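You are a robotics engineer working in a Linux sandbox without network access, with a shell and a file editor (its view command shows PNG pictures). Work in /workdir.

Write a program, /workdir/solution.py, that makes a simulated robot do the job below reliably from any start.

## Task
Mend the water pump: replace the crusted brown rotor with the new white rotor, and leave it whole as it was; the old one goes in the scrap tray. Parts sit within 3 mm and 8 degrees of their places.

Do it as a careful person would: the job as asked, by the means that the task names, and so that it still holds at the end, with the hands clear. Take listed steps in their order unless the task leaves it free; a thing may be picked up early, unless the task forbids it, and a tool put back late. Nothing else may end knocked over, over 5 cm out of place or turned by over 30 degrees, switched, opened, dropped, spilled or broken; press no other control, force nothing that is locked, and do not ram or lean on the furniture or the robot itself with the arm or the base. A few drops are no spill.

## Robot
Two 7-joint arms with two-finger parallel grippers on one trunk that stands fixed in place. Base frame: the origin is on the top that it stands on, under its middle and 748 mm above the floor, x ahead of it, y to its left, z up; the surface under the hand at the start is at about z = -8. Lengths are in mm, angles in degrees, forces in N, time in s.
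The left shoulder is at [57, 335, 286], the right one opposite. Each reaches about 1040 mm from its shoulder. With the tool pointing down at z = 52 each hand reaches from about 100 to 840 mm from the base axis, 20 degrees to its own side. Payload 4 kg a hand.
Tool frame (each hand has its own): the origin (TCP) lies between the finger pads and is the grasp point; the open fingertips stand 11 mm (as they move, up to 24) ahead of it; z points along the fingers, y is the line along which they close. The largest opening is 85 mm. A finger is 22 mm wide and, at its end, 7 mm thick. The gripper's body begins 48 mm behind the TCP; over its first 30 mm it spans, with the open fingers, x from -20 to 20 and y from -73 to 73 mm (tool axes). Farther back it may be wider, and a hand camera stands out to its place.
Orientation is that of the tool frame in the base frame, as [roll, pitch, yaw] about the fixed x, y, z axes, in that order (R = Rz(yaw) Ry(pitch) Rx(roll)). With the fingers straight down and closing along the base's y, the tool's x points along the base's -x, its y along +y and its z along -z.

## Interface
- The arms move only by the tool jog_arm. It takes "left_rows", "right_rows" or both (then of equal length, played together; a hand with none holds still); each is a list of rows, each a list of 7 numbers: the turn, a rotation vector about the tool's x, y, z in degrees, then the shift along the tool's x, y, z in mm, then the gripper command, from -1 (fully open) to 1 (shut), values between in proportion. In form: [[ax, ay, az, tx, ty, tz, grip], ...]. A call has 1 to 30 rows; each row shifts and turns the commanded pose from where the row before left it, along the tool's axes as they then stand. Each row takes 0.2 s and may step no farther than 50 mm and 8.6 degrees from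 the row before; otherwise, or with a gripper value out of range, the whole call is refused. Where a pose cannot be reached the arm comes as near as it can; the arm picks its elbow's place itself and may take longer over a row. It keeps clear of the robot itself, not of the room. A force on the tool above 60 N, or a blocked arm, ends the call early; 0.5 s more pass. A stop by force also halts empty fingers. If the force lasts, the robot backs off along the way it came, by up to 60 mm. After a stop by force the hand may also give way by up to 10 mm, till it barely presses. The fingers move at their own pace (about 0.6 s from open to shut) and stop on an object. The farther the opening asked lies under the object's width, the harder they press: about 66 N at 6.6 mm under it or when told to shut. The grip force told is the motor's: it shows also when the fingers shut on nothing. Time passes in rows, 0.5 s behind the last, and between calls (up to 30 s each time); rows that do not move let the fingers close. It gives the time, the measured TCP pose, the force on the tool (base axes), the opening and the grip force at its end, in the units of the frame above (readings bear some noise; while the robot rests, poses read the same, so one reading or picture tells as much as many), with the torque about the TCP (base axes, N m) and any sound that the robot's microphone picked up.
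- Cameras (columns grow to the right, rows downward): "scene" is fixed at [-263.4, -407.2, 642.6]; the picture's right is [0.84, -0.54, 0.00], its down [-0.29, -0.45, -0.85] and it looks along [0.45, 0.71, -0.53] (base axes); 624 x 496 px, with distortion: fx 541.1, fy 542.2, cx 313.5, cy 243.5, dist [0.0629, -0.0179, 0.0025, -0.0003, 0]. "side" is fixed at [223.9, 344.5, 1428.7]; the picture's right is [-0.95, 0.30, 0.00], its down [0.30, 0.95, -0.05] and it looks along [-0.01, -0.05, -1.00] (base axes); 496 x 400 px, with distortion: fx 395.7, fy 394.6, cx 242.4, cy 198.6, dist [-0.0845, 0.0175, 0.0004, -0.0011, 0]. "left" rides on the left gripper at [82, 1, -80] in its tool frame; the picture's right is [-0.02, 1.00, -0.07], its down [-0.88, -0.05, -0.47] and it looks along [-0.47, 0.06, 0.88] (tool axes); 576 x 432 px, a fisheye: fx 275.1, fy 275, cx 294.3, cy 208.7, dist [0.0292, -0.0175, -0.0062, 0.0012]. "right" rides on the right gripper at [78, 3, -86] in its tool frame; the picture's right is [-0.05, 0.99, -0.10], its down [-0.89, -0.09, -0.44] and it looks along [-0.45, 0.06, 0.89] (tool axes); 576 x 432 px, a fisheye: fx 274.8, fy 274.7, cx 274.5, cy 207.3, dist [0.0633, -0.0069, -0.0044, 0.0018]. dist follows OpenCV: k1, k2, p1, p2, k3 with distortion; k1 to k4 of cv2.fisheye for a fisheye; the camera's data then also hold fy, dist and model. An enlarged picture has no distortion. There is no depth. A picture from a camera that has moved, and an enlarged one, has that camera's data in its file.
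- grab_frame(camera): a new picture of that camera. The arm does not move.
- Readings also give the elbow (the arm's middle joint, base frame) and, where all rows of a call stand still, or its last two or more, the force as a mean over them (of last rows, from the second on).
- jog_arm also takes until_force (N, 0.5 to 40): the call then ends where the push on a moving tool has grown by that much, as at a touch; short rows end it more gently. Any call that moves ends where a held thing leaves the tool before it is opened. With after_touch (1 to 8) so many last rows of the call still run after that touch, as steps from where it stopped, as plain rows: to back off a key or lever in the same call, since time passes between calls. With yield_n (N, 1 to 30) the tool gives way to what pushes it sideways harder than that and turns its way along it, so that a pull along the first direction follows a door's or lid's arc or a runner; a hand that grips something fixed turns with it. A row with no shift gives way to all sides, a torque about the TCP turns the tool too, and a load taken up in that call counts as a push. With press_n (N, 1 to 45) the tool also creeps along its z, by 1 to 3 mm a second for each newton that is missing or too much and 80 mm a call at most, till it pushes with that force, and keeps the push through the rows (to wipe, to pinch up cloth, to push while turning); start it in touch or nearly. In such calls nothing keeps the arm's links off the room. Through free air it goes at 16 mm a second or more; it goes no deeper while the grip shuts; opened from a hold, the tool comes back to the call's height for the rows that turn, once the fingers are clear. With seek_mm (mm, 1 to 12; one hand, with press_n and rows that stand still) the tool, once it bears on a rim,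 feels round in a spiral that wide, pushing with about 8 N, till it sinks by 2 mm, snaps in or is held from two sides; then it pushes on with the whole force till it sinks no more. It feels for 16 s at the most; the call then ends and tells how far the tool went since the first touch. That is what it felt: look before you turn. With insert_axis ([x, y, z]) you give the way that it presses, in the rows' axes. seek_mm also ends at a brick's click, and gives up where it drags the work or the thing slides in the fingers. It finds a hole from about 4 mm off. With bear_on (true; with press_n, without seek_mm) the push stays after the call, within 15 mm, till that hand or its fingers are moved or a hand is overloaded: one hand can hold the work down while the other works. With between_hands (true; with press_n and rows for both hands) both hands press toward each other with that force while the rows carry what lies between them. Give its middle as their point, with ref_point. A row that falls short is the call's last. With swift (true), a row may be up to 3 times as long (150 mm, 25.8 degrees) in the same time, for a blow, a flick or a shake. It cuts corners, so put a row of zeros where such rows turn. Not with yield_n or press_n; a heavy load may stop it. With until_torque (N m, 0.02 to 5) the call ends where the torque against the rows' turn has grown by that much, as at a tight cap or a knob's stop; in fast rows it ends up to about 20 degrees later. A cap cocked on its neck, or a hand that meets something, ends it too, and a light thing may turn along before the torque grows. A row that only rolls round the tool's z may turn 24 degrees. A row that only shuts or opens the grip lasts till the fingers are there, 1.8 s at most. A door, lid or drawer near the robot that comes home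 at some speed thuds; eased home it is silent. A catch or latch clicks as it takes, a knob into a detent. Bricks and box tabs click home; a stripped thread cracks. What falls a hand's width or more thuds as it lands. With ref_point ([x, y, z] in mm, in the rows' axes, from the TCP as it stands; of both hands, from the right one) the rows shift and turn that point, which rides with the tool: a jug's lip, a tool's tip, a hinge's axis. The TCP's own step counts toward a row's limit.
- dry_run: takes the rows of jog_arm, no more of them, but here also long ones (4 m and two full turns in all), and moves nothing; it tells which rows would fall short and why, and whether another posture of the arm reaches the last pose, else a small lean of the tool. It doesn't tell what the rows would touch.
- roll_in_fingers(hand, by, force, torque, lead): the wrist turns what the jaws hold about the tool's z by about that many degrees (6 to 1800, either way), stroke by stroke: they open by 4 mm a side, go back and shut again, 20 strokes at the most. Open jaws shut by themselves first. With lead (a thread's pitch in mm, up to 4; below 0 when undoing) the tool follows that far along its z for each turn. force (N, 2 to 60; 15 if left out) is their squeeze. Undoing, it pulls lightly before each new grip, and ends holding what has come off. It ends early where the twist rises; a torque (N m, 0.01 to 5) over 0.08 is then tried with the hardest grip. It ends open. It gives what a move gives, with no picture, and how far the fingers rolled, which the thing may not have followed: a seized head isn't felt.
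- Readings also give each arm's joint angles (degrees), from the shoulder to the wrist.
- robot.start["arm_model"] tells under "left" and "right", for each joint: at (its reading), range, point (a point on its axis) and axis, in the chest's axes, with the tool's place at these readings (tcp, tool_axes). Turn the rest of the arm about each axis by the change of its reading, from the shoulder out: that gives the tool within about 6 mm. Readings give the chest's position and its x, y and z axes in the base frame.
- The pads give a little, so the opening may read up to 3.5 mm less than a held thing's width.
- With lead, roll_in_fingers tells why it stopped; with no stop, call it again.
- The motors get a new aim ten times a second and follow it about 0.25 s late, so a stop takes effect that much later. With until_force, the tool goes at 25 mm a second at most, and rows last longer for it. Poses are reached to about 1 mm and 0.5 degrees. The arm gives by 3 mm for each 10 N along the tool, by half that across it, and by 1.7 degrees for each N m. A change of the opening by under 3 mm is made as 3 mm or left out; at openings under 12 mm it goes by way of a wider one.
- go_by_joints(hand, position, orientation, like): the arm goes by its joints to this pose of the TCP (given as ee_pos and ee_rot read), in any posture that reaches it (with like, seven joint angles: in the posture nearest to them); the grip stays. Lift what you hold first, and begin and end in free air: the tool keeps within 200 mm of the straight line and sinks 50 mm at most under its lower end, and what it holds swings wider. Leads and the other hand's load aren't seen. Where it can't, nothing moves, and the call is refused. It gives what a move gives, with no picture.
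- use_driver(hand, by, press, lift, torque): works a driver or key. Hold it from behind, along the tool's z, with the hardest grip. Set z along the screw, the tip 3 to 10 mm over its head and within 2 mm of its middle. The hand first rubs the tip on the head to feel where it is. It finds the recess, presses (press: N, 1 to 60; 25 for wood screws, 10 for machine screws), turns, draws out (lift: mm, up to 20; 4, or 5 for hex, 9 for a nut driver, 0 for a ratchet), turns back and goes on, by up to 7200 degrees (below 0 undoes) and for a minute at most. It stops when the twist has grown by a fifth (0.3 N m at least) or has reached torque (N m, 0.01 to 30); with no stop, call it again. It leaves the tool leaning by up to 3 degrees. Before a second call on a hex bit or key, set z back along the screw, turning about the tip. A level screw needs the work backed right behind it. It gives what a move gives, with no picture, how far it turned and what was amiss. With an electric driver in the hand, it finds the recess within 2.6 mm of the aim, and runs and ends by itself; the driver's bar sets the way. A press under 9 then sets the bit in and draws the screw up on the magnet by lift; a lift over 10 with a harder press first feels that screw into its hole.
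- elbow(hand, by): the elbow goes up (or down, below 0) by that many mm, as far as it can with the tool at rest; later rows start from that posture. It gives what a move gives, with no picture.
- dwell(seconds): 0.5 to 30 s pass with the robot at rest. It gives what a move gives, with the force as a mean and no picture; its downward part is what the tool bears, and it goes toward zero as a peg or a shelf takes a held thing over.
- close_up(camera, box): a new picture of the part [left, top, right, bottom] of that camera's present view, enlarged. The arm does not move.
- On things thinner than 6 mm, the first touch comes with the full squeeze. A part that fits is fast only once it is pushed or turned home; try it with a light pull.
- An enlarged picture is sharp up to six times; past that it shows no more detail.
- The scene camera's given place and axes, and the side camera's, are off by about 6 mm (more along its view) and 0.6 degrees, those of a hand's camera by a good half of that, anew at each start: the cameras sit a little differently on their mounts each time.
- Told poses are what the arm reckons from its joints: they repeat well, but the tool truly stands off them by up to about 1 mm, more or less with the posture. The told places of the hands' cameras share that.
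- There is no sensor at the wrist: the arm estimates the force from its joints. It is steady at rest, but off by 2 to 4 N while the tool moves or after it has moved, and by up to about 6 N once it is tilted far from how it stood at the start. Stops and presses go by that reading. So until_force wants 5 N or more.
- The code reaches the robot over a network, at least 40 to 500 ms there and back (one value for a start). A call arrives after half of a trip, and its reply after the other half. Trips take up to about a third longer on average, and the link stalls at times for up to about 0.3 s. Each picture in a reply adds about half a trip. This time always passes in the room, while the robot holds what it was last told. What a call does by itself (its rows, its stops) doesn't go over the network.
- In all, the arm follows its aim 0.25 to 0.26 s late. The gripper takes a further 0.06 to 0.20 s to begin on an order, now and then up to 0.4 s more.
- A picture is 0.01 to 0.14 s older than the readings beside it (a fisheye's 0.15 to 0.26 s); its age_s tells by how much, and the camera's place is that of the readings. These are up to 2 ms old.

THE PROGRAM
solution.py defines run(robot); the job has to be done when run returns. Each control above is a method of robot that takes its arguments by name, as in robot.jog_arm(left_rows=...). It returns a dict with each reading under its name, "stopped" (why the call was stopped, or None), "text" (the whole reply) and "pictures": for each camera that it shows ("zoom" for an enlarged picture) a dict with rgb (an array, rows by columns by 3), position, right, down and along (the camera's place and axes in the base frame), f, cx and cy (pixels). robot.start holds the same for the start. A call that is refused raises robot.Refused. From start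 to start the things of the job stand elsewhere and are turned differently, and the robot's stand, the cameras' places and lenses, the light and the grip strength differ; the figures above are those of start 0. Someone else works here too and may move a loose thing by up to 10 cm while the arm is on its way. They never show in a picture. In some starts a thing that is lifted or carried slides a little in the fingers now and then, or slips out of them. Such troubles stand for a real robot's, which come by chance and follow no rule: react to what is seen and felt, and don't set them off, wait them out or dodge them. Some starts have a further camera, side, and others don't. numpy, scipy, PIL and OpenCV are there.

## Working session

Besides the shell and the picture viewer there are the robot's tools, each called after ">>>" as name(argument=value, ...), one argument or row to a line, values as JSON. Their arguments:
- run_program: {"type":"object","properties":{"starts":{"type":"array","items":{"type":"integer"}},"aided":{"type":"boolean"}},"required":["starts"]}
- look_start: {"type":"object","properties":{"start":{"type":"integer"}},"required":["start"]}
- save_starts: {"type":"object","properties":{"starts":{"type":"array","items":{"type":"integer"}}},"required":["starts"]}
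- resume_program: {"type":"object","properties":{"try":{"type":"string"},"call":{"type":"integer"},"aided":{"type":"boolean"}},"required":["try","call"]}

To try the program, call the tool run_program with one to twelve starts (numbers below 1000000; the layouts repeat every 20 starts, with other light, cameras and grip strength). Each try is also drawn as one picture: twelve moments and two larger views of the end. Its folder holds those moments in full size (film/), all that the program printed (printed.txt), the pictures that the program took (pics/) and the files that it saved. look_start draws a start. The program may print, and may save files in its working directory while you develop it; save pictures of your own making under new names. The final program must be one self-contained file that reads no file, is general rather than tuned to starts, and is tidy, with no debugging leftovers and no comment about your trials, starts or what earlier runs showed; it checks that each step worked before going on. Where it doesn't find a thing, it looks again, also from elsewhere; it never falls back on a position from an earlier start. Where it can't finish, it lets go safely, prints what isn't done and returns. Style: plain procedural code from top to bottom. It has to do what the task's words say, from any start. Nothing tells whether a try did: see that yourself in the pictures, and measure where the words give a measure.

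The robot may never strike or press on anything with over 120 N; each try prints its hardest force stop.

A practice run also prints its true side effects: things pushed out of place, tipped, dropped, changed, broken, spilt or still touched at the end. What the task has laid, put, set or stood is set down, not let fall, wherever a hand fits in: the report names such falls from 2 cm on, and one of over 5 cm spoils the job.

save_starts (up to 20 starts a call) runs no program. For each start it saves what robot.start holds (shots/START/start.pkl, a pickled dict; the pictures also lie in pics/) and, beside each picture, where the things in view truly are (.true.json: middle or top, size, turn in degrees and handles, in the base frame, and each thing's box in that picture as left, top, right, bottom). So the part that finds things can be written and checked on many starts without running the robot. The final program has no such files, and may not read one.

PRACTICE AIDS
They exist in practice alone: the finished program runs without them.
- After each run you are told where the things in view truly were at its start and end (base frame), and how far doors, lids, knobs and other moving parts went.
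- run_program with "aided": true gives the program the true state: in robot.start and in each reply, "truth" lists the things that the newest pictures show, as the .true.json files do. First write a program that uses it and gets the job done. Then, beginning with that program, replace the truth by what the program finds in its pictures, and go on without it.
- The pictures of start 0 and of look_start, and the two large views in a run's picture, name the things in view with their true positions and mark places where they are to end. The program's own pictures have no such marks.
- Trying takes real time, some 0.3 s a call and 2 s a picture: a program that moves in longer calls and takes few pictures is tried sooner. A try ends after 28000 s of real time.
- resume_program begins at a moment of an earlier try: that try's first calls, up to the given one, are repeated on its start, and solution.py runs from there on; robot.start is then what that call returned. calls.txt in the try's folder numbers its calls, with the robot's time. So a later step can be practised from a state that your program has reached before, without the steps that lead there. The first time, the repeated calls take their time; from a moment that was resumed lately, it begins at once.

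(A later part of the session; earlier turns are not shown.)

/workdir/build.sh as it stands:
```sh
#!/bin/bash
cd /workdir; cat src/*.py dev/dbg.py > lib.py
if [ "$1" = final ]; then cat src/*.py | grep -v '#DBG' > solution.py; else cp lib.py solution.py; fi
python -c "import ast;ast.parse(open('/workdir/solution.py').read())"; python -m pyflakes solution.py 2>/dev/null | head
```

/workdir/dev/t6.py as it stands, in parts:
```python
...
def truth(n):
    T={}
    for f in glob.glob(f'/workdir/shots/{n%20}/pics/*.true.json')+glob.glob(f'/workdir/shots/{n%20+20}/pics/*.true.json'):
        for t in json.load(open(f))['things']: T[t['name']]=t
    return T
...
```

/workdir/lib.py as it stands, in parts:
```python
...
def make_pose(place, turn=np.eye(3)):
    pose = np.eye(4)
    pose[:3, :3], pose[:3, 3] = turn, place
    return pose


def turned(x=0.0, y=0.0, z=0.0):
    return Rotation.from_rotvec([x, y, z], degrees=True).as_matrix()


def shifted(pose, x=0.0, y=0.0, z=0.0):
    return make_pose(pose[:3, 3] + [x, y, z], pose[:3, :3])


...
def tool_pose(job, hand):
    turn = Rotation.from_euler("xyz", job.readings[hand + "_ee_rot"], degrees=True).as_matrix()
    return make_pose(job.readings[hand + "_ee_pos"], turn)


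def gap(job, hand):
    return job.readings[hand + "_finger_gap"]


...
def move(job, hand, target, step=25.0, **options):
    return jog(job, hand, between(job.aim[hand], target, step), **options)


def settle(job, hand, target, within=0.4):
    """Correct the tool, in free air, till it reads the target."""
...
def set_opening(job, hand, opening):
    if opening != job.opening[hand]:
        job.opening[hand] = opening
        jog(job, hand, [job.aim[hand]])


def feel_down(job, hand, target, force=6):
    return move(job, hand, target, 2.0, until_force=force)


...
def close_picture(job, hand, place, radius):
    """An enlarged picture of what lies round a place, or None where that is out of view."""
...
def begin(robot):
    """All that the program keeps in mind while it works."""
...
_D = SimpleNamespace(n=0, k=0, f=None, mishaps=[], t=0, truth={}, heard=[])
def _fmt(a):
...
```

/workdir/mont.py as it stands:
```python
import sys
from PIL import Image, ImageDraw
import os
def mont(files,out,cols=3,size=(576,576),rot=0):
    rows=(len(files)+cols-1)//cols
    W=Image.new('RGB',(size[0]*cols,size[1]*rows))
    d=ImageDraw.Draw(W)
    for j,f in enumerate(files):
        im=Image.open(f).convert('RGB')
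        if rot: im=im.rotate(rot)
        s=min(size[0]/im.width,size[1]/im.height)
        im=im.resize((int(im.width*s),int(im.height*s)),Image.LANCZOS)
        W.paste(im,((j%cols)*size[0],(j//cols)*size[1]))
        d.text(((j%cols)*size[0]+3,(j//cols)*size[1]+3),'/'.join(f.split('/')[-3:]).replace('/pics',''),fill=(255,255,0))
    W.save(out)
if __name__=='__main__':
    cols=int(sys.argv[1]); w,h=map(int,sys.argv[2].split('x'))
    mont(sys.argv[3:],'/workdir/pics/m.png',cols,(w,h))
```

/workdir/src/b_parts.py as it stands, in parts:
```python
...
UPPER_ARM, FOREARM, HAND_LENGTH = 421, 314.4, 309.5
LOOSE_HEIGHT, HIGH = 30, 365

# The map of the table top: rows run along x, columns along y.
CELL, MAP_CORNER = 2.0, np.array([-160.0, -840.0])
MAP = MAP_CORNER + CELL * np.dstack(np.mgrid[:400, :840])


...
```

>>> run_program(
  starts=[3],
  aided=true,
)

```text
start 3: the program crashed; ended at 3 s after 3 calls; force stops 0; side effects: none; picture: runs/009_start3/film.png
truly, at the start (base frame, mm): new white rotor middle [247.0, 204.0, 17.0], turned 140.0 degrees; filter ring middle [211.0, 98.0, 101.0], turned -97.0 degrees; chamber cover middle [211.0, 98.0, 89.0], turned -97.0 degrees; strainer middle [211.0, 98.0, 91.0], turned -97.0 degrees; pump scrap top [220.0, -134.0, -3.0], turned -78.0 degrees; pump leaflet middle [494.0, 125.0, 137.0], turned -90.0 degrees; rotor rest middle [197.0, 427.0, 1.0], turned -126.0 degrees; scrap tray middle [220.0, -134.0, 6.0], turned -78.0 degrees
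truly, at the end (base frame, mm): new white rotor middle [247.0, 204.0, 17.0], turned 140.0 degrees; filter ring middle [211.0, 98.0, 101.0], turned -97.0 degrees; chamber cover middle [211.0, 98.0, 89.0], turned -97.0 degrees; strainer middle [211.0, 98.0, 91.0], turned -97.0 degrees; pump scrap top [220.0, -134.0, -3.0], turned -78.0 degrees; scrap tray middle [220.0, -134.0, 6.0], turned -78.0 degrees; pump leaflet middle [494.0, 125.0, 137.0], turned -90.0 degrees; rotor rest middle [197.0, 427.0, 1.0], turned -126.0 degrees
Traceback (most recent call last):
  File "solution.py", line 1204, in run
    attempt(job, find_pump)
    ~~~~~~~^^^^^^^^^^^^^^^^
  File "solution.py", line 1170, in attempt
    return step(job, *arguments)
  File "solution.py", line 866, in find_pump
    for hand in itertools.chain([job.main], roam(job, np.array(LOOKOUTS[0]))):
                                                               ^^^^^^^^
NameError: name 'LOOKOUTS' is not defined
```

```bash
cd /workdir; python - <<'E'
s=open('src/b_parts.py').read()
s=s.replace('LOOSE_HEIGHT, HIGH = 30, 365\n','''LOOSE_HEIGHT, HIGH = 30, 365
SPARE = 18
TRAY_FLOOR = 4
FOUND = 0.6
LOOKOUTS = [(230, 0), (230, 300), (230, -300), (60, 130), (130, 560), (60, -130), (130, -560), (380, 0)]
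''')
open('src/b_parts.py','w').write(s)
E
cat > dev/names.py <<'E'
import symtable,builtins,sys
src=open('/workdir/solution.py').read(); top=symtable.symtable(src,'s','exec')
defined={s.get_name() for s in top.get_symbols() if s.is_assigned() or s.is_imported() or s.is_namespace()}
used={s.get_name() for s in top.get_symbols() if s.is_referenced()}
def walk(t):
    for s in t.get_symbols():
        if s.is_global() and s.is_referenced():
            used.add(s.get_name())
            if s.get_name() not in defined and not hasattr(builtins,s.get_name()): print('undefined',s.get_name(),'in',t.get_name())
    for c in t.get_children(): walk(c)
walk(top); print('unused',defined-used-{'run','os','_time'})
E
sed -i 's#^python -c.*#python dev/names.py#' build.sh; ./build.sh
```

```text
unused set()
```

>>> run_program(
  starts=[3],
  aided=true,
)

```text
start 3: the program ran to its end; ended at 142 s after 105 calls; force stops 0; side effects: pump filter is still touched; picture: runs/010_start3/film.png
truly, at the start (base frame, mm): new white rotor middle [247.0, 204.0, 17.0], turned 140.0 degrees; filter ring middle [211.0, 98.0, 101.0], turned -97.0 degrees; chamber cover middle [211.0, 98.0, 89.0], turned -97.0 degrees; strainer middle [211.0, 98.0, 91.0], turned -97.0 degrees; pump scrap top [220.0, -134.0, -3.0], turned -78.0 degrees; pump leaflet middle [494.0, 125.0, 137.0], turned -90.0 degrees; rotor rest middle [197.0, 427.0, 1.0], turned -126.0 degrees; scrap tray middle [220.0, -134.0, 6.0], turned -78.0 degrees
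truly, at the end (base frame, mm): new white rotor middle [247.0, 204.0, 17.0], turned 140.0 degrees; filter ring middle [-8.0, 182.0, 23.0], turned -76.0 degrees; chamber cover middle [-8.0, 182.0, 11.0], turned -76.0 degrees; strainer middle [80.0, 122.0, 17.0], turned -97.0 degrees; crusted brown rotor middle [211.0, 98.0, 67.0], turned -97.0 degrees; pump scrap top [220.0, -134.0, -3.0], turned -78.0 degrees; rotor rest middle [197.0, 427.0, 1.0], turned -126.0 degrees; pump leaflet middle [494.0, 125.0, 137.0], turned -90.0 degrees; scrap tray middle [220.0, -134.0, 6.0], turned -78.0 degrees
Not done: the filter ring found no footing
calls 105 t 141.7 heard 50:pop 69:pop | mishaps 75:the filter ring found no footing 81:the filter ring found no footing 87:the filter ring found no footing 93:the filter ring found no footing 99:the filter ring found no footing 105:the filter ring found no footing
```

```bash
cd /workdir; awk '$1<=76' runs/010_start3/log.txt | cut -c1-150
```

```text
3   . go_ r t3 0 <270.4 -103.6 364.3 y172 t179.9> F [0.9 -0.4 -0.3] g85.2 q 46 -1 -0 96 0 84 125 
3 STEP find_pump
5 fit1 sight strainer 0.94 <211.6 98.7 64.6 y-0 t0.0> d [-0.4 -1.3 -1.4] TRUE [211.0 98.0 91.0] -97.00 0
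7   . jog r t8 11 <213.1 99.5 325.2 y172 t179.9> F [1.7 -0.7 -0.5] g85.2 q 64 20 -9 78 3 82 99 
8 fit2 sight strainer 0.84 <213.0 99.3 60.8 y0 t0.0> d [1.4 0.6 -3.8] TRUE [211.0 98.0 91.0] -97.00 0
10   . jog r t11 7 <214.4 99.6 190.9 y172 t179.9> F [-0.3 0.4 -1.0] g85.2 q 63 27 -10 94 5 59 97 
11 fit3 sight strainer 0.82 <213.1 98.4 61.6 y-0 t0.0> d [0.1 -1.0 0.8] TRUE [211.0 98.0 91.0] -97.00 0
12   . jog r t13 1 <214.3 99.7 191.1 y172 t179.9> F [-0.2 0.4 -0.9] g12.4 q 63 27 -10 94 5 59 97 
14   . jog r t15 5 <214.4 98.6 152.6 y172 t179.8> F [0.3 -0.7 0.2] g12.4 q 64 30 -9 98 5 53 97 
15   . jog r t19 27 <214.4 98.6 139.3 y172 t179.9> F [0.2 -0.5 0.7] g12.4 q 64 31 -9 99 6 51 97 UF
16   . jog r t20 2 <214.0 99.4 179.3 y172 t180.0> F [1.1 -0.9 -1.2] g12.4 q 64 28 -10 96 5 57 97 
17   . jog r t21 1 <214.0 99.4 178.9 y172 t179.9> F [1.0 -1.1 -1.1] g85.2 q 64 28 -10 96 5 57 97 
19   . jog r t23 4 <213.3 98.5 180.5 y170 t179.9> F [1.2 -1.0 -1.5] g85.2 q 64 28 -9 96 5 57 96 
20 fit4 sight strainer 0.82 <213.0 98.3 61.6 y-0 t0.0> d [-0.1 -0.1 -5.2] TRUE [211.0 98.0 91.0] -97.00 0
22   . jog r t28 18 <189.2 32.5 260.4 y70 t179.6> F [1.1 -0.8 -1.1] g85.2 q 76 13 7 101 -2 66 2 
23 fit5 sight strainer 0.96 <210.9 96.1 61.4 y-0 t0.0> d [-2.2 -2.3 -5.3] TRUE [211.0 98.0 91.0] -97.00 0
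25   . jog r t34 18 <213.3 98.9 180.2 y-30 t179.9> F [0.5 -0.4 -1.2] g85.2 q 88 28 26 96 -14 59 -87 
26 fit6 sight strainer 0.93 <208.3 98.1 62.1 y-0 t0.0> d [-4.8 -0.3 -4.7] TRUE [211.0 98.0 91.0] -97.00 0
28   . jog r t38 16 <213.1 98.6 180.5 y70 t179.9> F [0.7 -0.6 0.1] g85.2 q 71 27 1 96 -0 57 0 
29 fit7 sight strainer 0.86 <210.7 95.3 61.2 y-0 t0.0> d [-2.4 -3.0 -5.6] TRUE [211.0 98.0 91.0] -97.00 0
29 calibrated right [-0.7 0.3 -5.6 -0.1 -0.0 0.0 -2.4 -0.5] [0.0 -0.1 -0.0 0.1 0.5 -0.0 -0.1 -0.3 0.5 -0.0 0.0 -0.4]
31   . jog r t41 7 <210.7 97.8 302.6 y70 t179.9> F [1.3 -0.6 -0.5] g85.2 q 70 20 -0 82 0 78 -0 
32 pump <210.7 97.9 -7.2 y-96 t0.0> table -7.24
32 STEP find_part new rotor
34   . jog r t44 4 <210.7 97.8 302.5 y70 t179.9> F [1.3 -0.7 -0.6] g85.2 q 70 20 -0 82 0 78 -0 
35 spots [282.0 74.0] [254.0 202.0] [330.0 -70.0] [314.0 38.0]
36 fit8 identify new rotor 0.28 <275.6 81.7 -7.2 y30 t0.0> d [-3.9 1.6 -0.0] TRUE [247.0 204.0 17.0] 140.00 0
37 fit9 identify new rotor 0.85 <246.9 204.3 -7.2 y21 t0.0> d [-6.3 4.0 0.1] TRUE [247.0 204.0 17.0] 140.00 0
37 STEP find_tray
39   . jog r t49 10 <220.8 -130.7 302.2 y70 t179.9> F [0.6 0.4 -0.6] g85.2 q 56 -6 5 113 1 73 19 
40 tray [221.1 -131.6 12.5 41.3 53.9]
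40 STEP take_off strainer
42   . jog r t53 14 <210.5 98.1 159.5 y70 t179.9> F [-0.3 -0.7 -0.5] g85.2 q 71 29 0 98 -0 54 -0 
43   . jog r t54 1 <210.5 98.1 159.3 y70 t179.9> F [-0.2 -0.7 -0.4] g70.4 q 71 29 0 98 -0 54 -0 
44 fit10 sight strainer 0.84 <210.5 97.8 66.7 y-96 t0.0> d [-0.1 -0.0 -0.0] TRUE [211.0 98.0 91.0] -97.00 0
45   . jog r t58 12 <210.5 98.1 103.3 y70 t179.9> F [0.9 -1.1 -0.1] g70.4 q 71 34 0 102 0 45 -0 
46   . jog r t59 1 <210.5 98.2 103.7 y70 t179.9> F [0.9 -1.2 -0.1] g70.4 q 71 34 0 102 0 45 -0 
47 fit11 sight strainer 0.82 <210.3 97.5 66.8 y-96 t0.0> d [-0.2 -0.3 0.1] TRUE [211.0 98.0 91.0] -97.00 0
48   . jog r t61 2 <210.4 97.6 104.7 y71 t179.7> F [1.2 -0.9 -0.5] g70.4 q 70 33 -0 102 -0 45 1 
49   . jog r t62 1 <210.6 97.5 104.8 y71 t179.6> F [2.1 -1.5 0.1] g50.8 q 70 33 -0 102 -0 45 0 
50   . jog r t64 7 <209.8 97.7 121.0 y71 t179.6> F [1.5 -0.1 -0.3] g50.8 q 70 32 -1 101 0 47 0  heard: pop
51   . jog r t66 6 <210.8 97.8 164.9 y71 t179.6> F [1.2 -0.9 -1.1] g50.8 q 70 28 -1 98 0 54 0 
53   . jog r t70 9 <79.6 121.9 66.1 y71 t179.2> F [1.0 -1.2 -0.9] g50.8 q 86 37 -2 104 1 38 -17 
54 fit12 load strainer 0.76 <79.4 122.4 28.1 y-96 t0.4> d [0.3 0.3 -0.0] TRUE [80.0 122.0 52.0] -97.00 0
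54 fit13 slid strainer 0.76 <79.3 122.3 27.9 y-96 t0.4> d [0.3 0.2 -0.2] TRUE [80.0 122.0 52.0] -97.00 0
55   . jog r t71 1 <79.7 121.8 66.3 y71 t179.3> F [0.9 -1.3 -1.0] g50.8 q 86 37 -2 104 1 38 -17 
56   . jog r t73 6 <79.7 121.5 37.9 y71 t179.2> F [0.9 -0.7 -0.2] g50.8 q 86 40 -2 105 1 34 -17 
57   . jog r t75 7 <79.9 121.2 31.1 y71 t179.3> F [0.6 -1.0 0.9] g50.8 q 86 41 -2 106 1 33 -17 UF
58   . jog r t76 1 <79.8 121.6 31.0 y71 t179.3> F [0.4 -0.8 -0.1] g70.4 q 86 41 -2 106 1 33 -17 
59   . jog r t78 4 <79.6 121.8 86.5 y71 t179.2> F [1.2 -0.6 -0.6] g70.4 q 86 35 -2 104 1 41 -17 
59 STEP take_off filter ring
61   . jog r t81 9 <210.1 98.4 172.6 y70 t179.9> F [0.3 -0.3 -1.1] g70.4 q 69 28 -2 97 1 56 -1 
62   . jog r t82 1 <210.0 98.4 172.6 y70 t179.9> F [0.4 -0.3 -1.1] g60.4 q 69 28 -2 97 1 56 -1 
63 fit14 sight filter ring 0.90 <210.8 97.7 91.8 y-96 t0.0> d [0.1 -0.1 0.0] TRUE [211.0 98.0 101.0] -97.00 0
64   . jog r t84 2 <210.7 97.6 172.6 y71 t179.9> F [0.1 -0.2 -1.3] g60.4 q 69 27 -2 97 1 56 -1 
65   . jog r t87 12 <210.7 97.9 116.9 y71 t179.9> F [0.1 -1.3 -0.1] g60.4 q 70 32 -1 101 1 47 -0 
66   . jog r t88 1 <210.8 97.9 117.4 y71 t179.9> F [0.1 -1.0 -0.1] g60.4 q 70 32 -1 101 1 47 -0 
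67 fit15 sight filter ring 0.91 <210.6 97.7 91.8 y-96 t0.0> d [-0.2 -0.0 0.0] TRUE [211.0 98.0 101.0] -97.00 0
68   . jog r t90 1 <210.6 98.0 117.4 y71 t179.9> F [-0.2 -1.2 0.5] g40.8 q 70 32 -1 101 1 47 -0 
69   . jog r t92 7 <211.2 97.7 133.6 y71 t179.9> F [0.1 -1.0 -0.9] g40.8 q 70 31 -1 100 1 49 -0  heard: pop
70   . jog r t93 3 <211.1 98.1 149.1 y71 t179.9> F [0.1 -1.2 -0.7] g40.8 q 70 29 -1 99 1 52 -0 
72   . jog r t99 21 <-7.5 181.7 52.8 y91 t180.0> F [0.6 -1.5 -0.3] g40.8 q 93 45 -8 90 8 45 -13 
73 fit16 load filter ring 0.88 <-7.5 181.4 27.2 y-76 t0.1> d [-0.0 0.0 0.0] TRUE [-7.0 182.0 36.0] -77.00 0
73 fit17 slid filter ring 0.87 <-7.4 181.5 27.3 y-76 t0.2> d [0.0 0.1 0.1] TRUE [-7.0 182.0 36.0] -77.00 0
74   . jog r t100 1 <-7.5 181.7 53.2 y91 t180.0> F [0.7 -1.4 -0.2] g40.8 q 93 45 -8 90 8 45 -13 
75   . jog r t102 6 <-7.8 181.8 39.5 y91 t180.0> F [1.3 -0.7 0.3] g40.8 q 93 46 -8 91 8 43 -13 UF
75 MISHAP the filter ring found no footing
76   . jog r t104 6 <-8.0 180.7 94.3 y91 t180.0> F [0.7 -0.5 -1.3] g40.8 q 92 41 -8 89 7 50 -12 
76 STEP take_off filter ring
```

View /workdir/runs/010_start3/film.png

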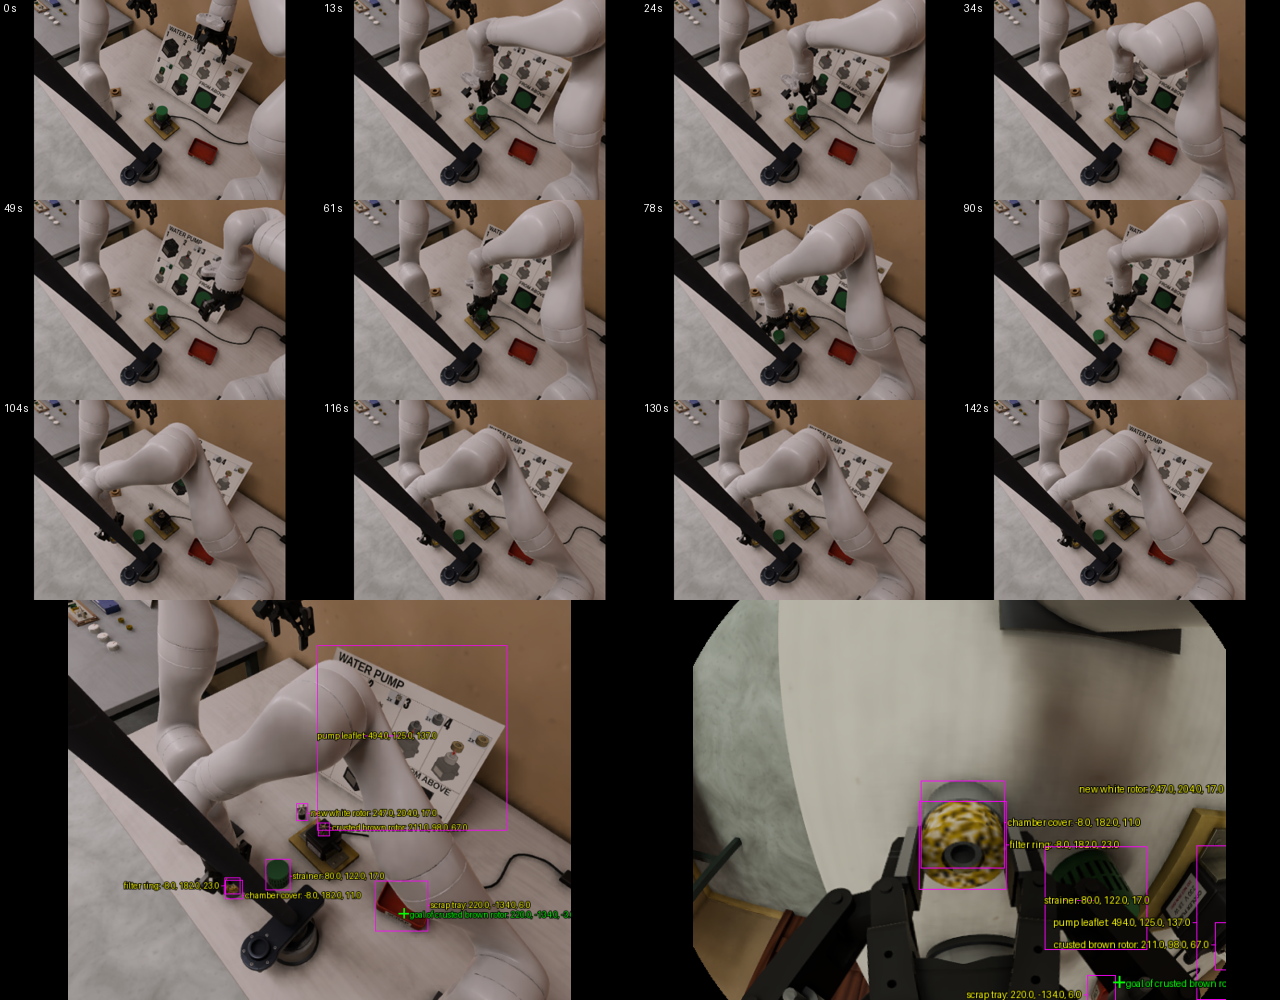

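```bash
cd /workdir; for r in 004 005 006 007; do echo == $r; grep -n -E "grip(30|40)|pop" runs/${r}_start3/printed.txt | cut -c1-170 | head -8; done; grep -n "" runs/005_start3/printed.txt | sed -n 1,30p | cut -c1-200; python mont.py 3 500x500 runs/010_start3/pics/0{67,73,79}_*.png
```

```text
== 004
10:grip40 8.2 [210.3, 97.6, 105.0] [180.0, 0.0, 180.0] F [0.6, -1.9, 1.1] T [0.09, 0.04, -0.08] gap 51.7 72.9 None ["right joints allow a turn about the tool's z of: [250
14:pull 12.8 [210.7, 98.2, 110.6] [180.0, 0.0, 180.0] F [1.5, -0.4, -1.1] T [0.24, 0.22, -0.02] gap 51.7 72.4 None ["right joints allow a turn about the tool's z of: [250
48:grip30 62.7 [211.4, 97.6, 97.9] [180.0, 0.1, 180.0] F [0.2, 0.0, -0.5] T [0.21, -0.08, 0.04] gap 44.0 72.9 None ["right joints allow a turn about the tool's z of: [250
51:pull 66.7 [211.6, 97.9, 103.8] [180.0, 0.1, 180.0] F [0.6, -0.3, -0.9] T [0.1, -0.01, -0.02] gap 44.0 72.6 None ["right joints allow a turn about the tool's z of: [260
== 005
14:grip40 20.4 [210.9, 97.4, 105.3] [-179.9, 0.0, 179.8] F [0.3, -2.3, 0.7] T [0.08, 0.08, 0.05] gap 51.7 73.2  []
15:go[211.  98. 118.] 22.1 [210.4, 98.7, 115.6] [179.8, -0.1, 179.9] F [1.7, 1.1, -8.6] T [0.14, 0.17, 0.11] gap 51.7 72.5  ['heard: pop']
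25:grip30 37.5 [210.7, 97.6, 97.7] [-179.9, 0.0, 179.8] F [0.8, -1.8, 0.3] T [0.1, 0.04, -0.03] gap 44.0 73.6  []
26:go[211.  98. 110.] 39.4 [210.8, 99.3, 110.4] [180.0, 0.0, 179.8] F [0.6, 0.1, -2.0] T [0.06, 0.06, -0.31] gap 44.0 72.7  ['heard: pop']
74:grip30 107.3 [223.1, -27.1, 21.4] [171.9, 1.3, -179.8] F [1.0, -1.2, 3.7] T [0.07, 0.16, -0.16] gap 65.6 56.8  ['stops so far: 3, the hardest at 71 N']
85:grip40 132.7 [308.2, -30.0, 17.2] [171.0, 1.6, 179.6] F [1.9, 0.8, 15.1] T [0.26, 0.18, -0.25] gap 44.0 5.2  ['stops so far: 4, the hardest at 71 N']
== 006
5:grip30 11.7 [210.6, 97.9, 147.6] [-179.9, 0.0, 180.0] F [-0.9, 0.2, 0.5] gap 29.9 0.2  []
7:grip40 20.1 [210.7, 97.6, 104.8] [-179.8, 0.0, 180.0] F [0.0, -3.2, 0.6] gap 51.7 72.5  []
8:go[211.  98. 125.] 22.3 [210.8, 99.0, 124.6] [-179.9, 0.0, 180.0] F [0.4, -0.6, -1.7] gap 51.7 72.4  ['heard: pop']
12:grip30 39.8 [210.6, 98.4, 118.3] [-179.9, 0.0, -180.0] F [0.8, -0.4, 0.5] gap 41.7 72.5  []
16:grip30 58.7 [211.6, 97.5, 98.6] [-179.8, 0.0, 180.0] F [2.7, -3.3, -0.4] gap 44.0 72.9  []
17:go[211.  98. 118.] 60.8 [211.0, 97.9, 118.8] [-179.9, 0.0, 180.0] F [1.4, -0.6, -1.9] gap 44.0 72.9  ['heard: pop']
40:grip40 109.8 [191.6, -32.7, 92.3] [-179.7, -0.3, -31.3] F [1.1, -0.5, -1.0] gap 40.5 0.0  []
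49:grip40 133.6 [191.2, -42.3, 121.0] [-179.3, -0.1, -40.1] F [0.8, 0.9, 0.0] gap 40.5 0.0  []
== 007
1: 0.0 [376.0, 10.0, 377.2] [180.0, 0.0, 180.0] F [0.0, 0.0, 0.0] T [0.0, 0.0, 0.0] gap 85.2 0.0  []
2:go[211.  98. 193.] 2.3 [211.1, 97.9, 192.7] [180.0, 0.0, 180.0] F [0.9, -1.4, -0.5] T [0.38, -0.1, 0.03] gap 85.2 0.1  []
3:dwell 3.5 [210.4, 98.4, 192.8] [180.0, 0.0, 180.0] F [1.2, -1.4, -0.4] T [0.44, -0.06, -0.04] gap 85.2 0.1  []
4:dwell 4.7 [210.5, 98.4, 192.8] [180.0, 0.0, 180.0] F [1.2, -1.5, -0.3] T [0.45, -0.08, -0.05] gap 85.2 0.1  []
5:dwell 5.9 [210.5, 98.4, 192.8] [180.0, 0.0, 180.0] F [1.2, -1.4, -0.5] T [0.43, -0.05, -0.04] gap 85.2 0.0  []
6:grip85 7.2 [210.4, 98.5, 192.8] [180.0, 0.0, 180.0] F [1.3, -1.2, -0.4] T [0.4, -0.02, -0.05] gap 85.2 0.1  []
7:go[211.  98. 193.] 10.4 [210.4, 98.5, 192.8] [-179.7, 0.0, 89.8] F [0.0, 0.3, 0.1] T [0.13, -0.02, -0.09] gap 85.2 0.1  []
8:grip85 11.7 [210.5, 98.5, 193.1] [-179.7, -0.1, 89.9] F [-0.2, 0.6, -0.1] T [0.06, -0.03, -0.09] gap 85.2 0.1  []
9:zoom 2.72 times; it has an f, cx and cy of its own [('new white rotor', [247.0, 204.0, 17.0], 140.0, 0), ('filter ring', [211.0, 98.0, 101.0], -97.0, 0), ('chamber cover', [211.0, 98.0, 89.0], -97.0
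10:zoom 3.14 times; it has an f, cx and cy of its own [('new white rotor', [247.0, 204.0, 17.0], 140.0, 0), ('filter ring', [211.0, 98.0, 101.0], -97.0, 0), ('chamber cover', [211.0, 98.0, 89.0], -97.
11:go[211.  98. 193.] 16.1 [210.9, 97.7, 193.1] [-180.0, 0.0, 180.0] F [1.2, -0.1, -0.7] T [0.08, 0.17, -0.11] gap 70.0 0.1  []
12:go[211.  98. 105.] 17.8 [211.0, 98.3, 104.5] [180.0, 0.0, 179.8] F [0.4, -0.1, -0.1] T [0.19, 0.03, -0.03] gap 70.0 0.1  []
13:grip70 19.1 [211.1, 98.2, 105.3] [180.0, 0.0, 179.8] F [0.4, 0.0, 0.1] T [0.19, 0.06, -0.08] gap 70.0 0.0  []
14:grip40 20.4 [210.9, 97.4, 105.3] [-179.9, 0.0, 179.8] F [0.3, -2.3, 0.7] T [0.08, 0.08, 0.05] gap 51.7 73.2  []
15:go[211.  98. 118.] 22.1 [210.4, 98.7, 115.6] [179.8, -0.1, 179.9] F [1.7, 1.1, -8.6] T [0.14, 0.17, 0.11] gap 51.7 72.5  ['heard: pop']
16:go[211.  98. 173.] 23.4 [210.2, 98.0, 173.2] [-180.0, 0.0, 179.8] F [0.9, 0.0, -0.2] T [0.11, 0.28, -0.2] gap 51.7 72.8  []
17:go[290. -60. 173.] 25.1 [289.5, -59.4, 173.1] [179.9, 0.0, 179.8] F [-0.7, 0.4, -0.6] T [0.01, -0.24, -0.14] gap 51.7 73.2  []
18:go[290. -60.  41.] 26.6 [290.1, -59.8, 40.6] [179.9, 0.0, 179.8] F [1.0, -0.4, -0.3] T [0.1, 0.19, 0.03] gap 51.7 72.2  []
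19:go[290. -60.  23.] 28.8 [289.3, -59.5, 31.5] [-180.0, 0.0, 179.8] F [2.0, -1.0, 0.3] T [0.05, 0.14, -0.08] gap 51.7 72.6 stopped in row 7 (right hand): the force on the tool changed by as much as w
20:grip70 30.1 [289.3, -59.5, 31.4] [-180.0, 0.0, 179.8] F [2.0, -0.8, 0.0] T [0.08, 0.12, -0.08] gap 70.4 0.1  []
21:go[290. -60. 173.] 31.7 [290.1, -59.5, 173.8] [179.9, 0.1, 179.8] F [1.4, -0.3, -1.4] T [0.12, 0.3, -0.15] gap 70.4 0.1  []
22:go[211.  98. 173.] 33.4 [210.5, 98.6, 172.9] [-179.8, 0.0, 179.8] F [1.0, -0.4, -0.8] T [0.13, -0.1, 0.0] gap 70.4 0.1  []
23:go[211.  98.  97.] 34.9 [210.7, 97.7, 96.8] [-179.9, 0.0, 179.8] F [0.8, -0.8, -0.2] T [0.18, 0.07, -0.09] gap 60.4 0.1  []
24:grip60 36.2 [210.8, 97.9, 97.6] [180.0, 0.0, 179.8] F [1.1, -0.8, -0.4] T [0.19, 0.08, -0.07] gap 60.4 0.0  []
25:grip30 37.5 [210.7, 97.6, 97.7] [-179.9, 0.0, 179.8] F [0.8, -1.8, 0.3] T [0.1, 0.04, -0.03] gap 44.0 73.6  []
26:go[211.  98. 110.] 39.4 [210.8, 99.3, 110.4] [180.0, 0.0, 179.8] F [0.6, 0.1, -2.0] T [0.06, 0.06, -0.31] gap 44.0 72.7  ['heard: pop']
27:go[211.  98. 143.] 40.6 [210.4, 98.1, 143.4] [180.0, 0.0, 179.8] F [1.1, -0.4, -1.3] T [0.21, 0.37, -0.31] gap 44.0 72.4  []
28:go[210. -50. 143.] 42.2 [209.7, -50.2, 142.7] [-179.9, 0.0, 179.8] F [1.7, -0.4, 1.0] T [0.13, 0.49, -0.16] gap 44.0 72.9  []
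29:go[210. -50.  28.] 43.5 [209.8, -48.4, 34.7] [-179.1, 0.2, 179.7] F [-0.4, -1.2, 19.2] T [-0.58, 0.0, -0.06] gap 44.0 72.5  []
30:go[210. -50.  13.] 44.9 [209.9, -48.7, 35.1] [-179.5, 0.2, 179.8] F [0.4, 0.8, 4.4] T [-0.06, 0.23, -0.13] gap 44.0 73.0 stopped in row 3 (right hand): the force on the tool changed by as much as wTraceback (most recent call last):
  File "/workdir/mont.py", line 18, in <module>
    mont(sys.argv[3:],'/workdir/pics/m.png',cols,(w,h))
    ~~~~^^^^^^^^^^^^^^^^^^^^^^^^^^^^^^^^^^^^^^^^^^^^^^^
  File "/workdir/mont.py", line 9, in mont
    im=Image.open(f).convert('RGB')
       ~~~~~~~~~~^^^
    fp = builtins.open(filename, "rb")
FileNotFoundError: [Errno 2] No such file or directory: 'runs/010_start3/pics/067_*.png'
```

View /workdir/pics/m.png

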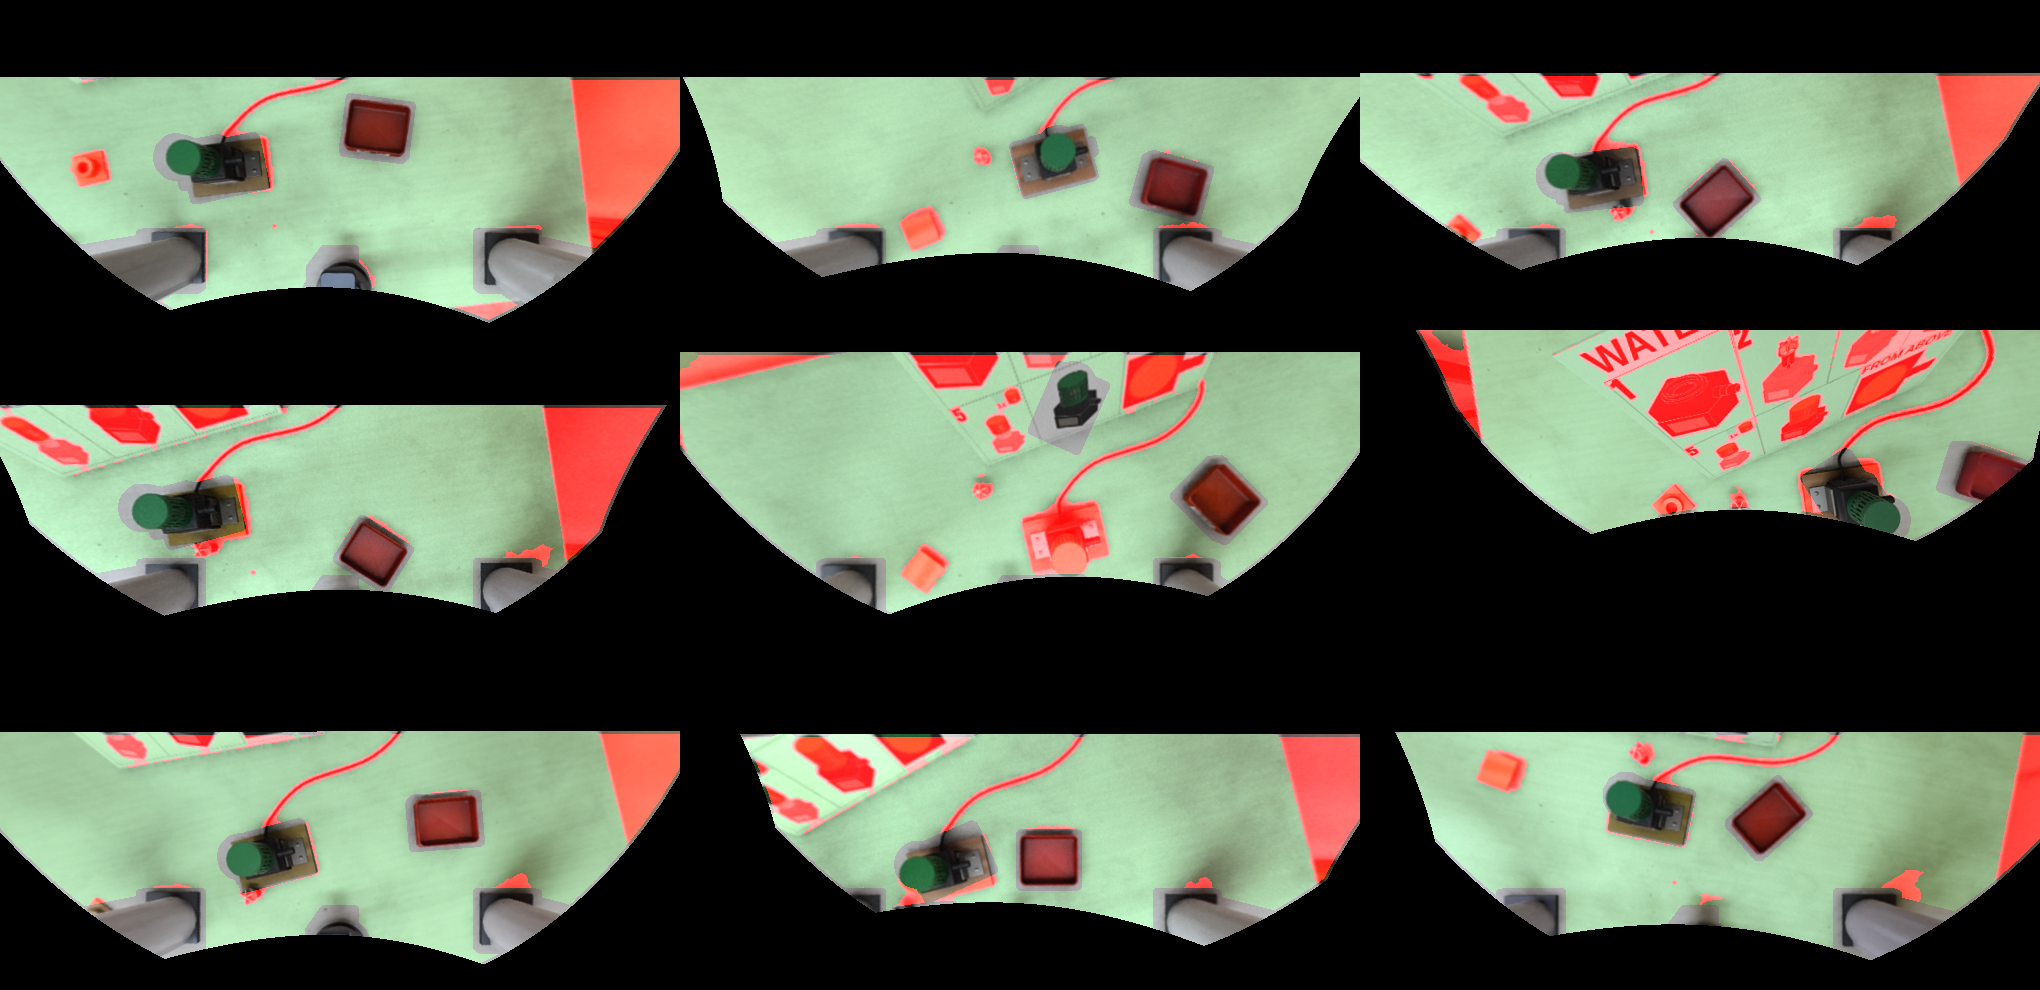

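```bash
cd /workdir; ls runs/010_start3/pics | grep png | tr '\n' ' '; sed -n 66,68p runs/010_start3/calls.txt; cp lib.py solution.py; cat >> solution.py <<'E'
def run(robot):
    job=begin(robot); h='right'; job.opening[h]=60; t0=tool_pose(job,h)
    for dz,w,yaw in [(3,30,0),(1,30,0),(0,40.5,0),(0,38,0),(0,30,0),(0,30,6),(0,30,12),(0,30,18),(0,30,24),(0,30,30),(-1.5,30,12)]:
        t=shifted(t0,z=dz)@make_pose(0,turned(z=-yaw))
        settle(job,h,t); set_opening(job,h,w); g=gap(job,h); f=job.readings[h+'_finger_force']
        hit=move(job,h,shifted(job.aim[h],z=4),0.7,until_force=5)
        print(dz,w,yaw,'gap',g,f,'bound',hit,np.round(tool_pose(job,h)[2,3]-t[2,3],1),job.readings[h+'_ft_force'],_D.heard)
        settle(job,h,t); set_opening(job,h,56)
E
```

```text
000_left.png 000_right.png 000_scene.png 000_side.png 001_left.png 002_right.png 004_right.png 005_zoom.png 009_zoom.png 012_zoom.png 023_zoom.png 027_zoom.png 031_zoom.png 035_zoom.png 039_right.png 042_right.png 043_zoom.png 044_zoom.png 048_right.png 053_zoom.png 056_zoom.png 065_zoom.png 076_zoom.png 081_zoom.png 089_zoom.png 096_zoom.png 103_zoom.png 111_zoom.png 118_zoom.png 125_zoom.png 66 87.7 s jog_arm
67 88.0 s close_up
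68 89.7 s jog_arm
```

>>> resume_program(
  try="010_start3",
  call=67,
)

```text
start 3: the program ran to its end; ended at 205 s after 94 calls; force stops 0; side effects: the hand isn't clear of pump filter; picture: runs/011_start3/film.png
truly, at the start (base frame, mm): new white rotor middle [247.0, 204.0, 17.0], turned 140.0 degrees; filter ring middle [211.0, 98.0, 101.0], turned -97.0 degrees; chamber cover middle [211.0, 98.0, 89.0], turned -97.0 degrees; strainer middle [211.0, 98.0, 91.0], turned -97.0 degrees; pump scrap top [220.0, -134.0, -3.0], turned -78.0 degrees; pump leaflet middle [494.0, 125.0, 137.0], turned -90.0 degrees; rotor rest middle [197.0, 427.0, 1.0], turned -126.0 degrees; scrap tray middle [220.0, -134.0, 6.0], turned -78.0 degrees
truly, at the end (base frame, mm): new white rotor middle [247.0, 204.0, 17.0], turned 140.0 degrees; filter ring middle [211.0, 97.0, 101.0], turned -95.0 degrees; chamber cover middle [211.0, 98.0, 89.0], turned -97.0 degrees; strainer middle [80.0, 122.0, 17.0], turned -97.0 degrees; pump scrap top [220.0, -134.0, -3.0], turned -78.0 degrees; scrap tray middle [220.0, -134.0, 6.0], turned -78.0 degrees; pump leaflet middle [494.0, 125.0, 137.0], turned -90.0 degrees; rotor rest middle [197.0, 427.0, 1.0], turned -126.0 degrees
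3 30 0 gap 40.8 66.0 bound True 0.0 [0.2, -0.7, -0.7] []
1 30 0 gap 40.8 72.6 bound True 0.2 [-0.4, -1.0, -0.1] []
0 40.5 0 gap 40.5 0.1 bound False 4.0 [0.0, -0.9, -1.2] []
0 38 0 gap 40.5 21.8 bound False 3.4 [0.0, -0.2, -0.5] []
0 30 0 gap 40.5 68.8 bound False 4.4 [0.2, -0.4, -1.0] []
0 30 6 gap 40.8 65.8 bound False 5.0 [0.8, 0.2, -1.0] []
0 30 12 gap 41.7 70.2 bound False 3.7 [0.8, 0.5, -1.7] []
0 30 18 gap 42.0 72.5 bound False 4.3 [1.9, -0.5, -0.3] []
0 30 24 gap 42.0 72.7 bound False 4.0 [1.0, -1.1, -1.2] []
0 30 30 gap 40.8 66.0 bound False 4.3 [1.6, -0.6, -1.8] []
-1.5 30 12 gap 42.0 72.1 bound False 4.2 [0.6, -1.2, -1.3] []
```

```bash
cd /workdir; for r in 004 005 007; do echo == $r; grep -o -E "\('filte[^)]*\), \('chamb[^)]*\)" runs/${r}_start3/printed.txt | uniq | head -8; done; sed -n 12,15p runs/006_start3/printed.txt | cut -c1-150; sed -n 48,54p runs/004_start3/printed.txt | cut -c1-110; ls runs/004_start3/pics/*zoom.png runs/007_start3/pics/*zoom.png | xargs -n1 basename | tr '\n' ' '
cp lib.py solution.py; cat >> solution.py <<'E'
def tr(job,h,tag):
    close_picture(job,h,tool_pose(job,h)[:3,3]-[0,0,10],40)
    print(tag,_fmt(tool_pose(job,h)),gap(job,h),job.readings[h+'_ft_force'],[(t['centre'],t['yaw'],t['tilt']) for n,(k,t) in _D.truth.items() if k==_D.n and n[:4] in('filt','cham')],_D.heard[-1:])
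def run(robot):
    job=begin(robot); h='right'; job.opening[h]=60; t0=tool_pose(job,h)
    t=shifted(t0,z=-20.5)
    for i in range(3):
        settle(job,h,t); set_opening(job,h,32); tr(job,h,'grip')
        move(job,h,shifted(t,z=16),2.5);move(job,h,shifted(t,z=40),8); tr(job,h,'up')
        move(job,h,shifted(t,y=-150,z=40),35);move(job,h,shifted(t,z=40),35); settle(job,h,shifted(t,z=25)); tr(job,h,'back')
        feel_down(job,h,shifted(t,z=-3),7); tr(job,h,'touch')
        feel_down(job,h,shifted(t,z=-20),38); tr(job,h,'press')
        set_opening(job,h,60); tr(job,h,'open')
        t=t@make_pose(0,turned(z=8))
E
```

```text
== 004
('filter ring', [211.0, 98.0, 101.0], -97.0, 0), ('chamber cover', [211.0, 98.0, 89.0], -97.0, 0)
('filter ring', [212.0, 97.0, 155.0], -97.0, 0), ('chamber cover', [211.0, 98.0, 89.0], -97.0, 0)
('filter ring', [211.0, 98.0, 156.0], -97.0, 0), ('chamber cover', [211.0, 98.0, 89.0], -97.0, 0)
('filter ring', [200.0, -20.0, 2.0], -98.0, 0), ('chamber cover', [211.0, 98.0, 89.0], -97.0, 0)
('filter ring', [200.0, -20.0, 2.0], -98.0, 0), ('chamber cover', [210.0, 98.0, 165.0], -97.0, 0)
== 005
('filter ring', [211.0, 98.0, 101.0], -97.0, 0), ('chamber cover', [211.0, 98.0, 89.0], -97.0, 0)
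('filter ring', [212.0, -52.0, 23.0], -102.0, 0), ('chamber cover', [211.0, -51.0, 11.0], -101.0, 0)
('filter ring', [211.0, -36.0, 23.0], -119.0, 0), ('chamber cover', [211.0, -35.0, 11.0], -103.0, 0)
== 007
('filte', [211.0, 98.0, 101.0], -97.0, 0), ('chamb', [211.0, 98.0, 89.0], -97.0, 0)
grip30 39.8 [210.6, 98.4, 118.3] [-179.9, 0.0, -180.0] F [0.8, -0.4, 0.5] gap 41.7 72.5  []
go[300. -30.  11.] 48.5 [300.2, -29.4, 19.4] [-179.9, 0.0, -180.0] F [0.3, -1.1, 0.8] gap 41.7 72.1 stopped in row 8 (right hand): UF []
grip56 49.6 [300.2, -29.4, 19.3] [-179.9, 0.0, -180.0] F [0.3, -1.1, 0.3] gap 55.9 0.0  []
zoom 3 [('new w', [247.0, 204.0, 17.0], 140.0, 0), ('filte', [301.0, -29.0, 2.0], -97.0, 0), ('chamb', [211.0, 98.0, 89.0], -97.0, 0), ('strai', [346.
grip30 62.7 [211.4, 97.6, 97.9] [180.0, 0.1, 180.0] F [0.2, 0.0, -0.5] T [0.21, -0.08, 0.04] gap 44.0 72.9 Non
pull 64.0 [211.4, 97.6, 97.9] [180.0, 0.1, 180.0] F [0.3, 0.7, -6.5] T [0.24, -0.12, 0.06] gap 44.0 72.6 None 
pull 65.3 [211.4, 97.6, 97.9] [180.0, 0.1, 180.0] F [0.7, 1.2, -12.7] T [0.25, -0.11, 0.04] gap 44.0 72.5 None
pull 66.7 [211.6, 97.9, 103.8] [180.0, 0.1, 180.0] F [0.6, -0.3, -0.9] T [0.1, -0.01, -0.02] gap 44.0 72.6 Non
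pull 68.0 [211.3, 97.6, 105.5] [180.0, 0.1, 180.0] F [1.0, -0.6, -1.1] T [0.31, -0.12, -0.16] gap 44.0 72.9 No
pull 69.4 [211.4, 97.7, 107.4] [180.0, 0.1, 180.0] F [0.9, -0.5, -1.2] T [0.13, 0.09, -0.09] gap 44.0 73.0 Non
pull 70.7 [211.3, 97.7, 109.4] [180.0, 0.1, 180.0] F [0.6, -0.8, -1.1] T [0.17, -0.14, -0.32] gap 44.0 72.9 No
008_zoom.png 013_zoom.png 025_zoom.png 027_zoom.png 037_zoom.png 050_zoom.png 052_zoom.png 061_zoom.png 077_zoom.png 079_zoom.png 005_zoom.png 010_zoom.png 013_zoom.png 015_zoom.png 017_zoom.png 019_zoom.png 
```

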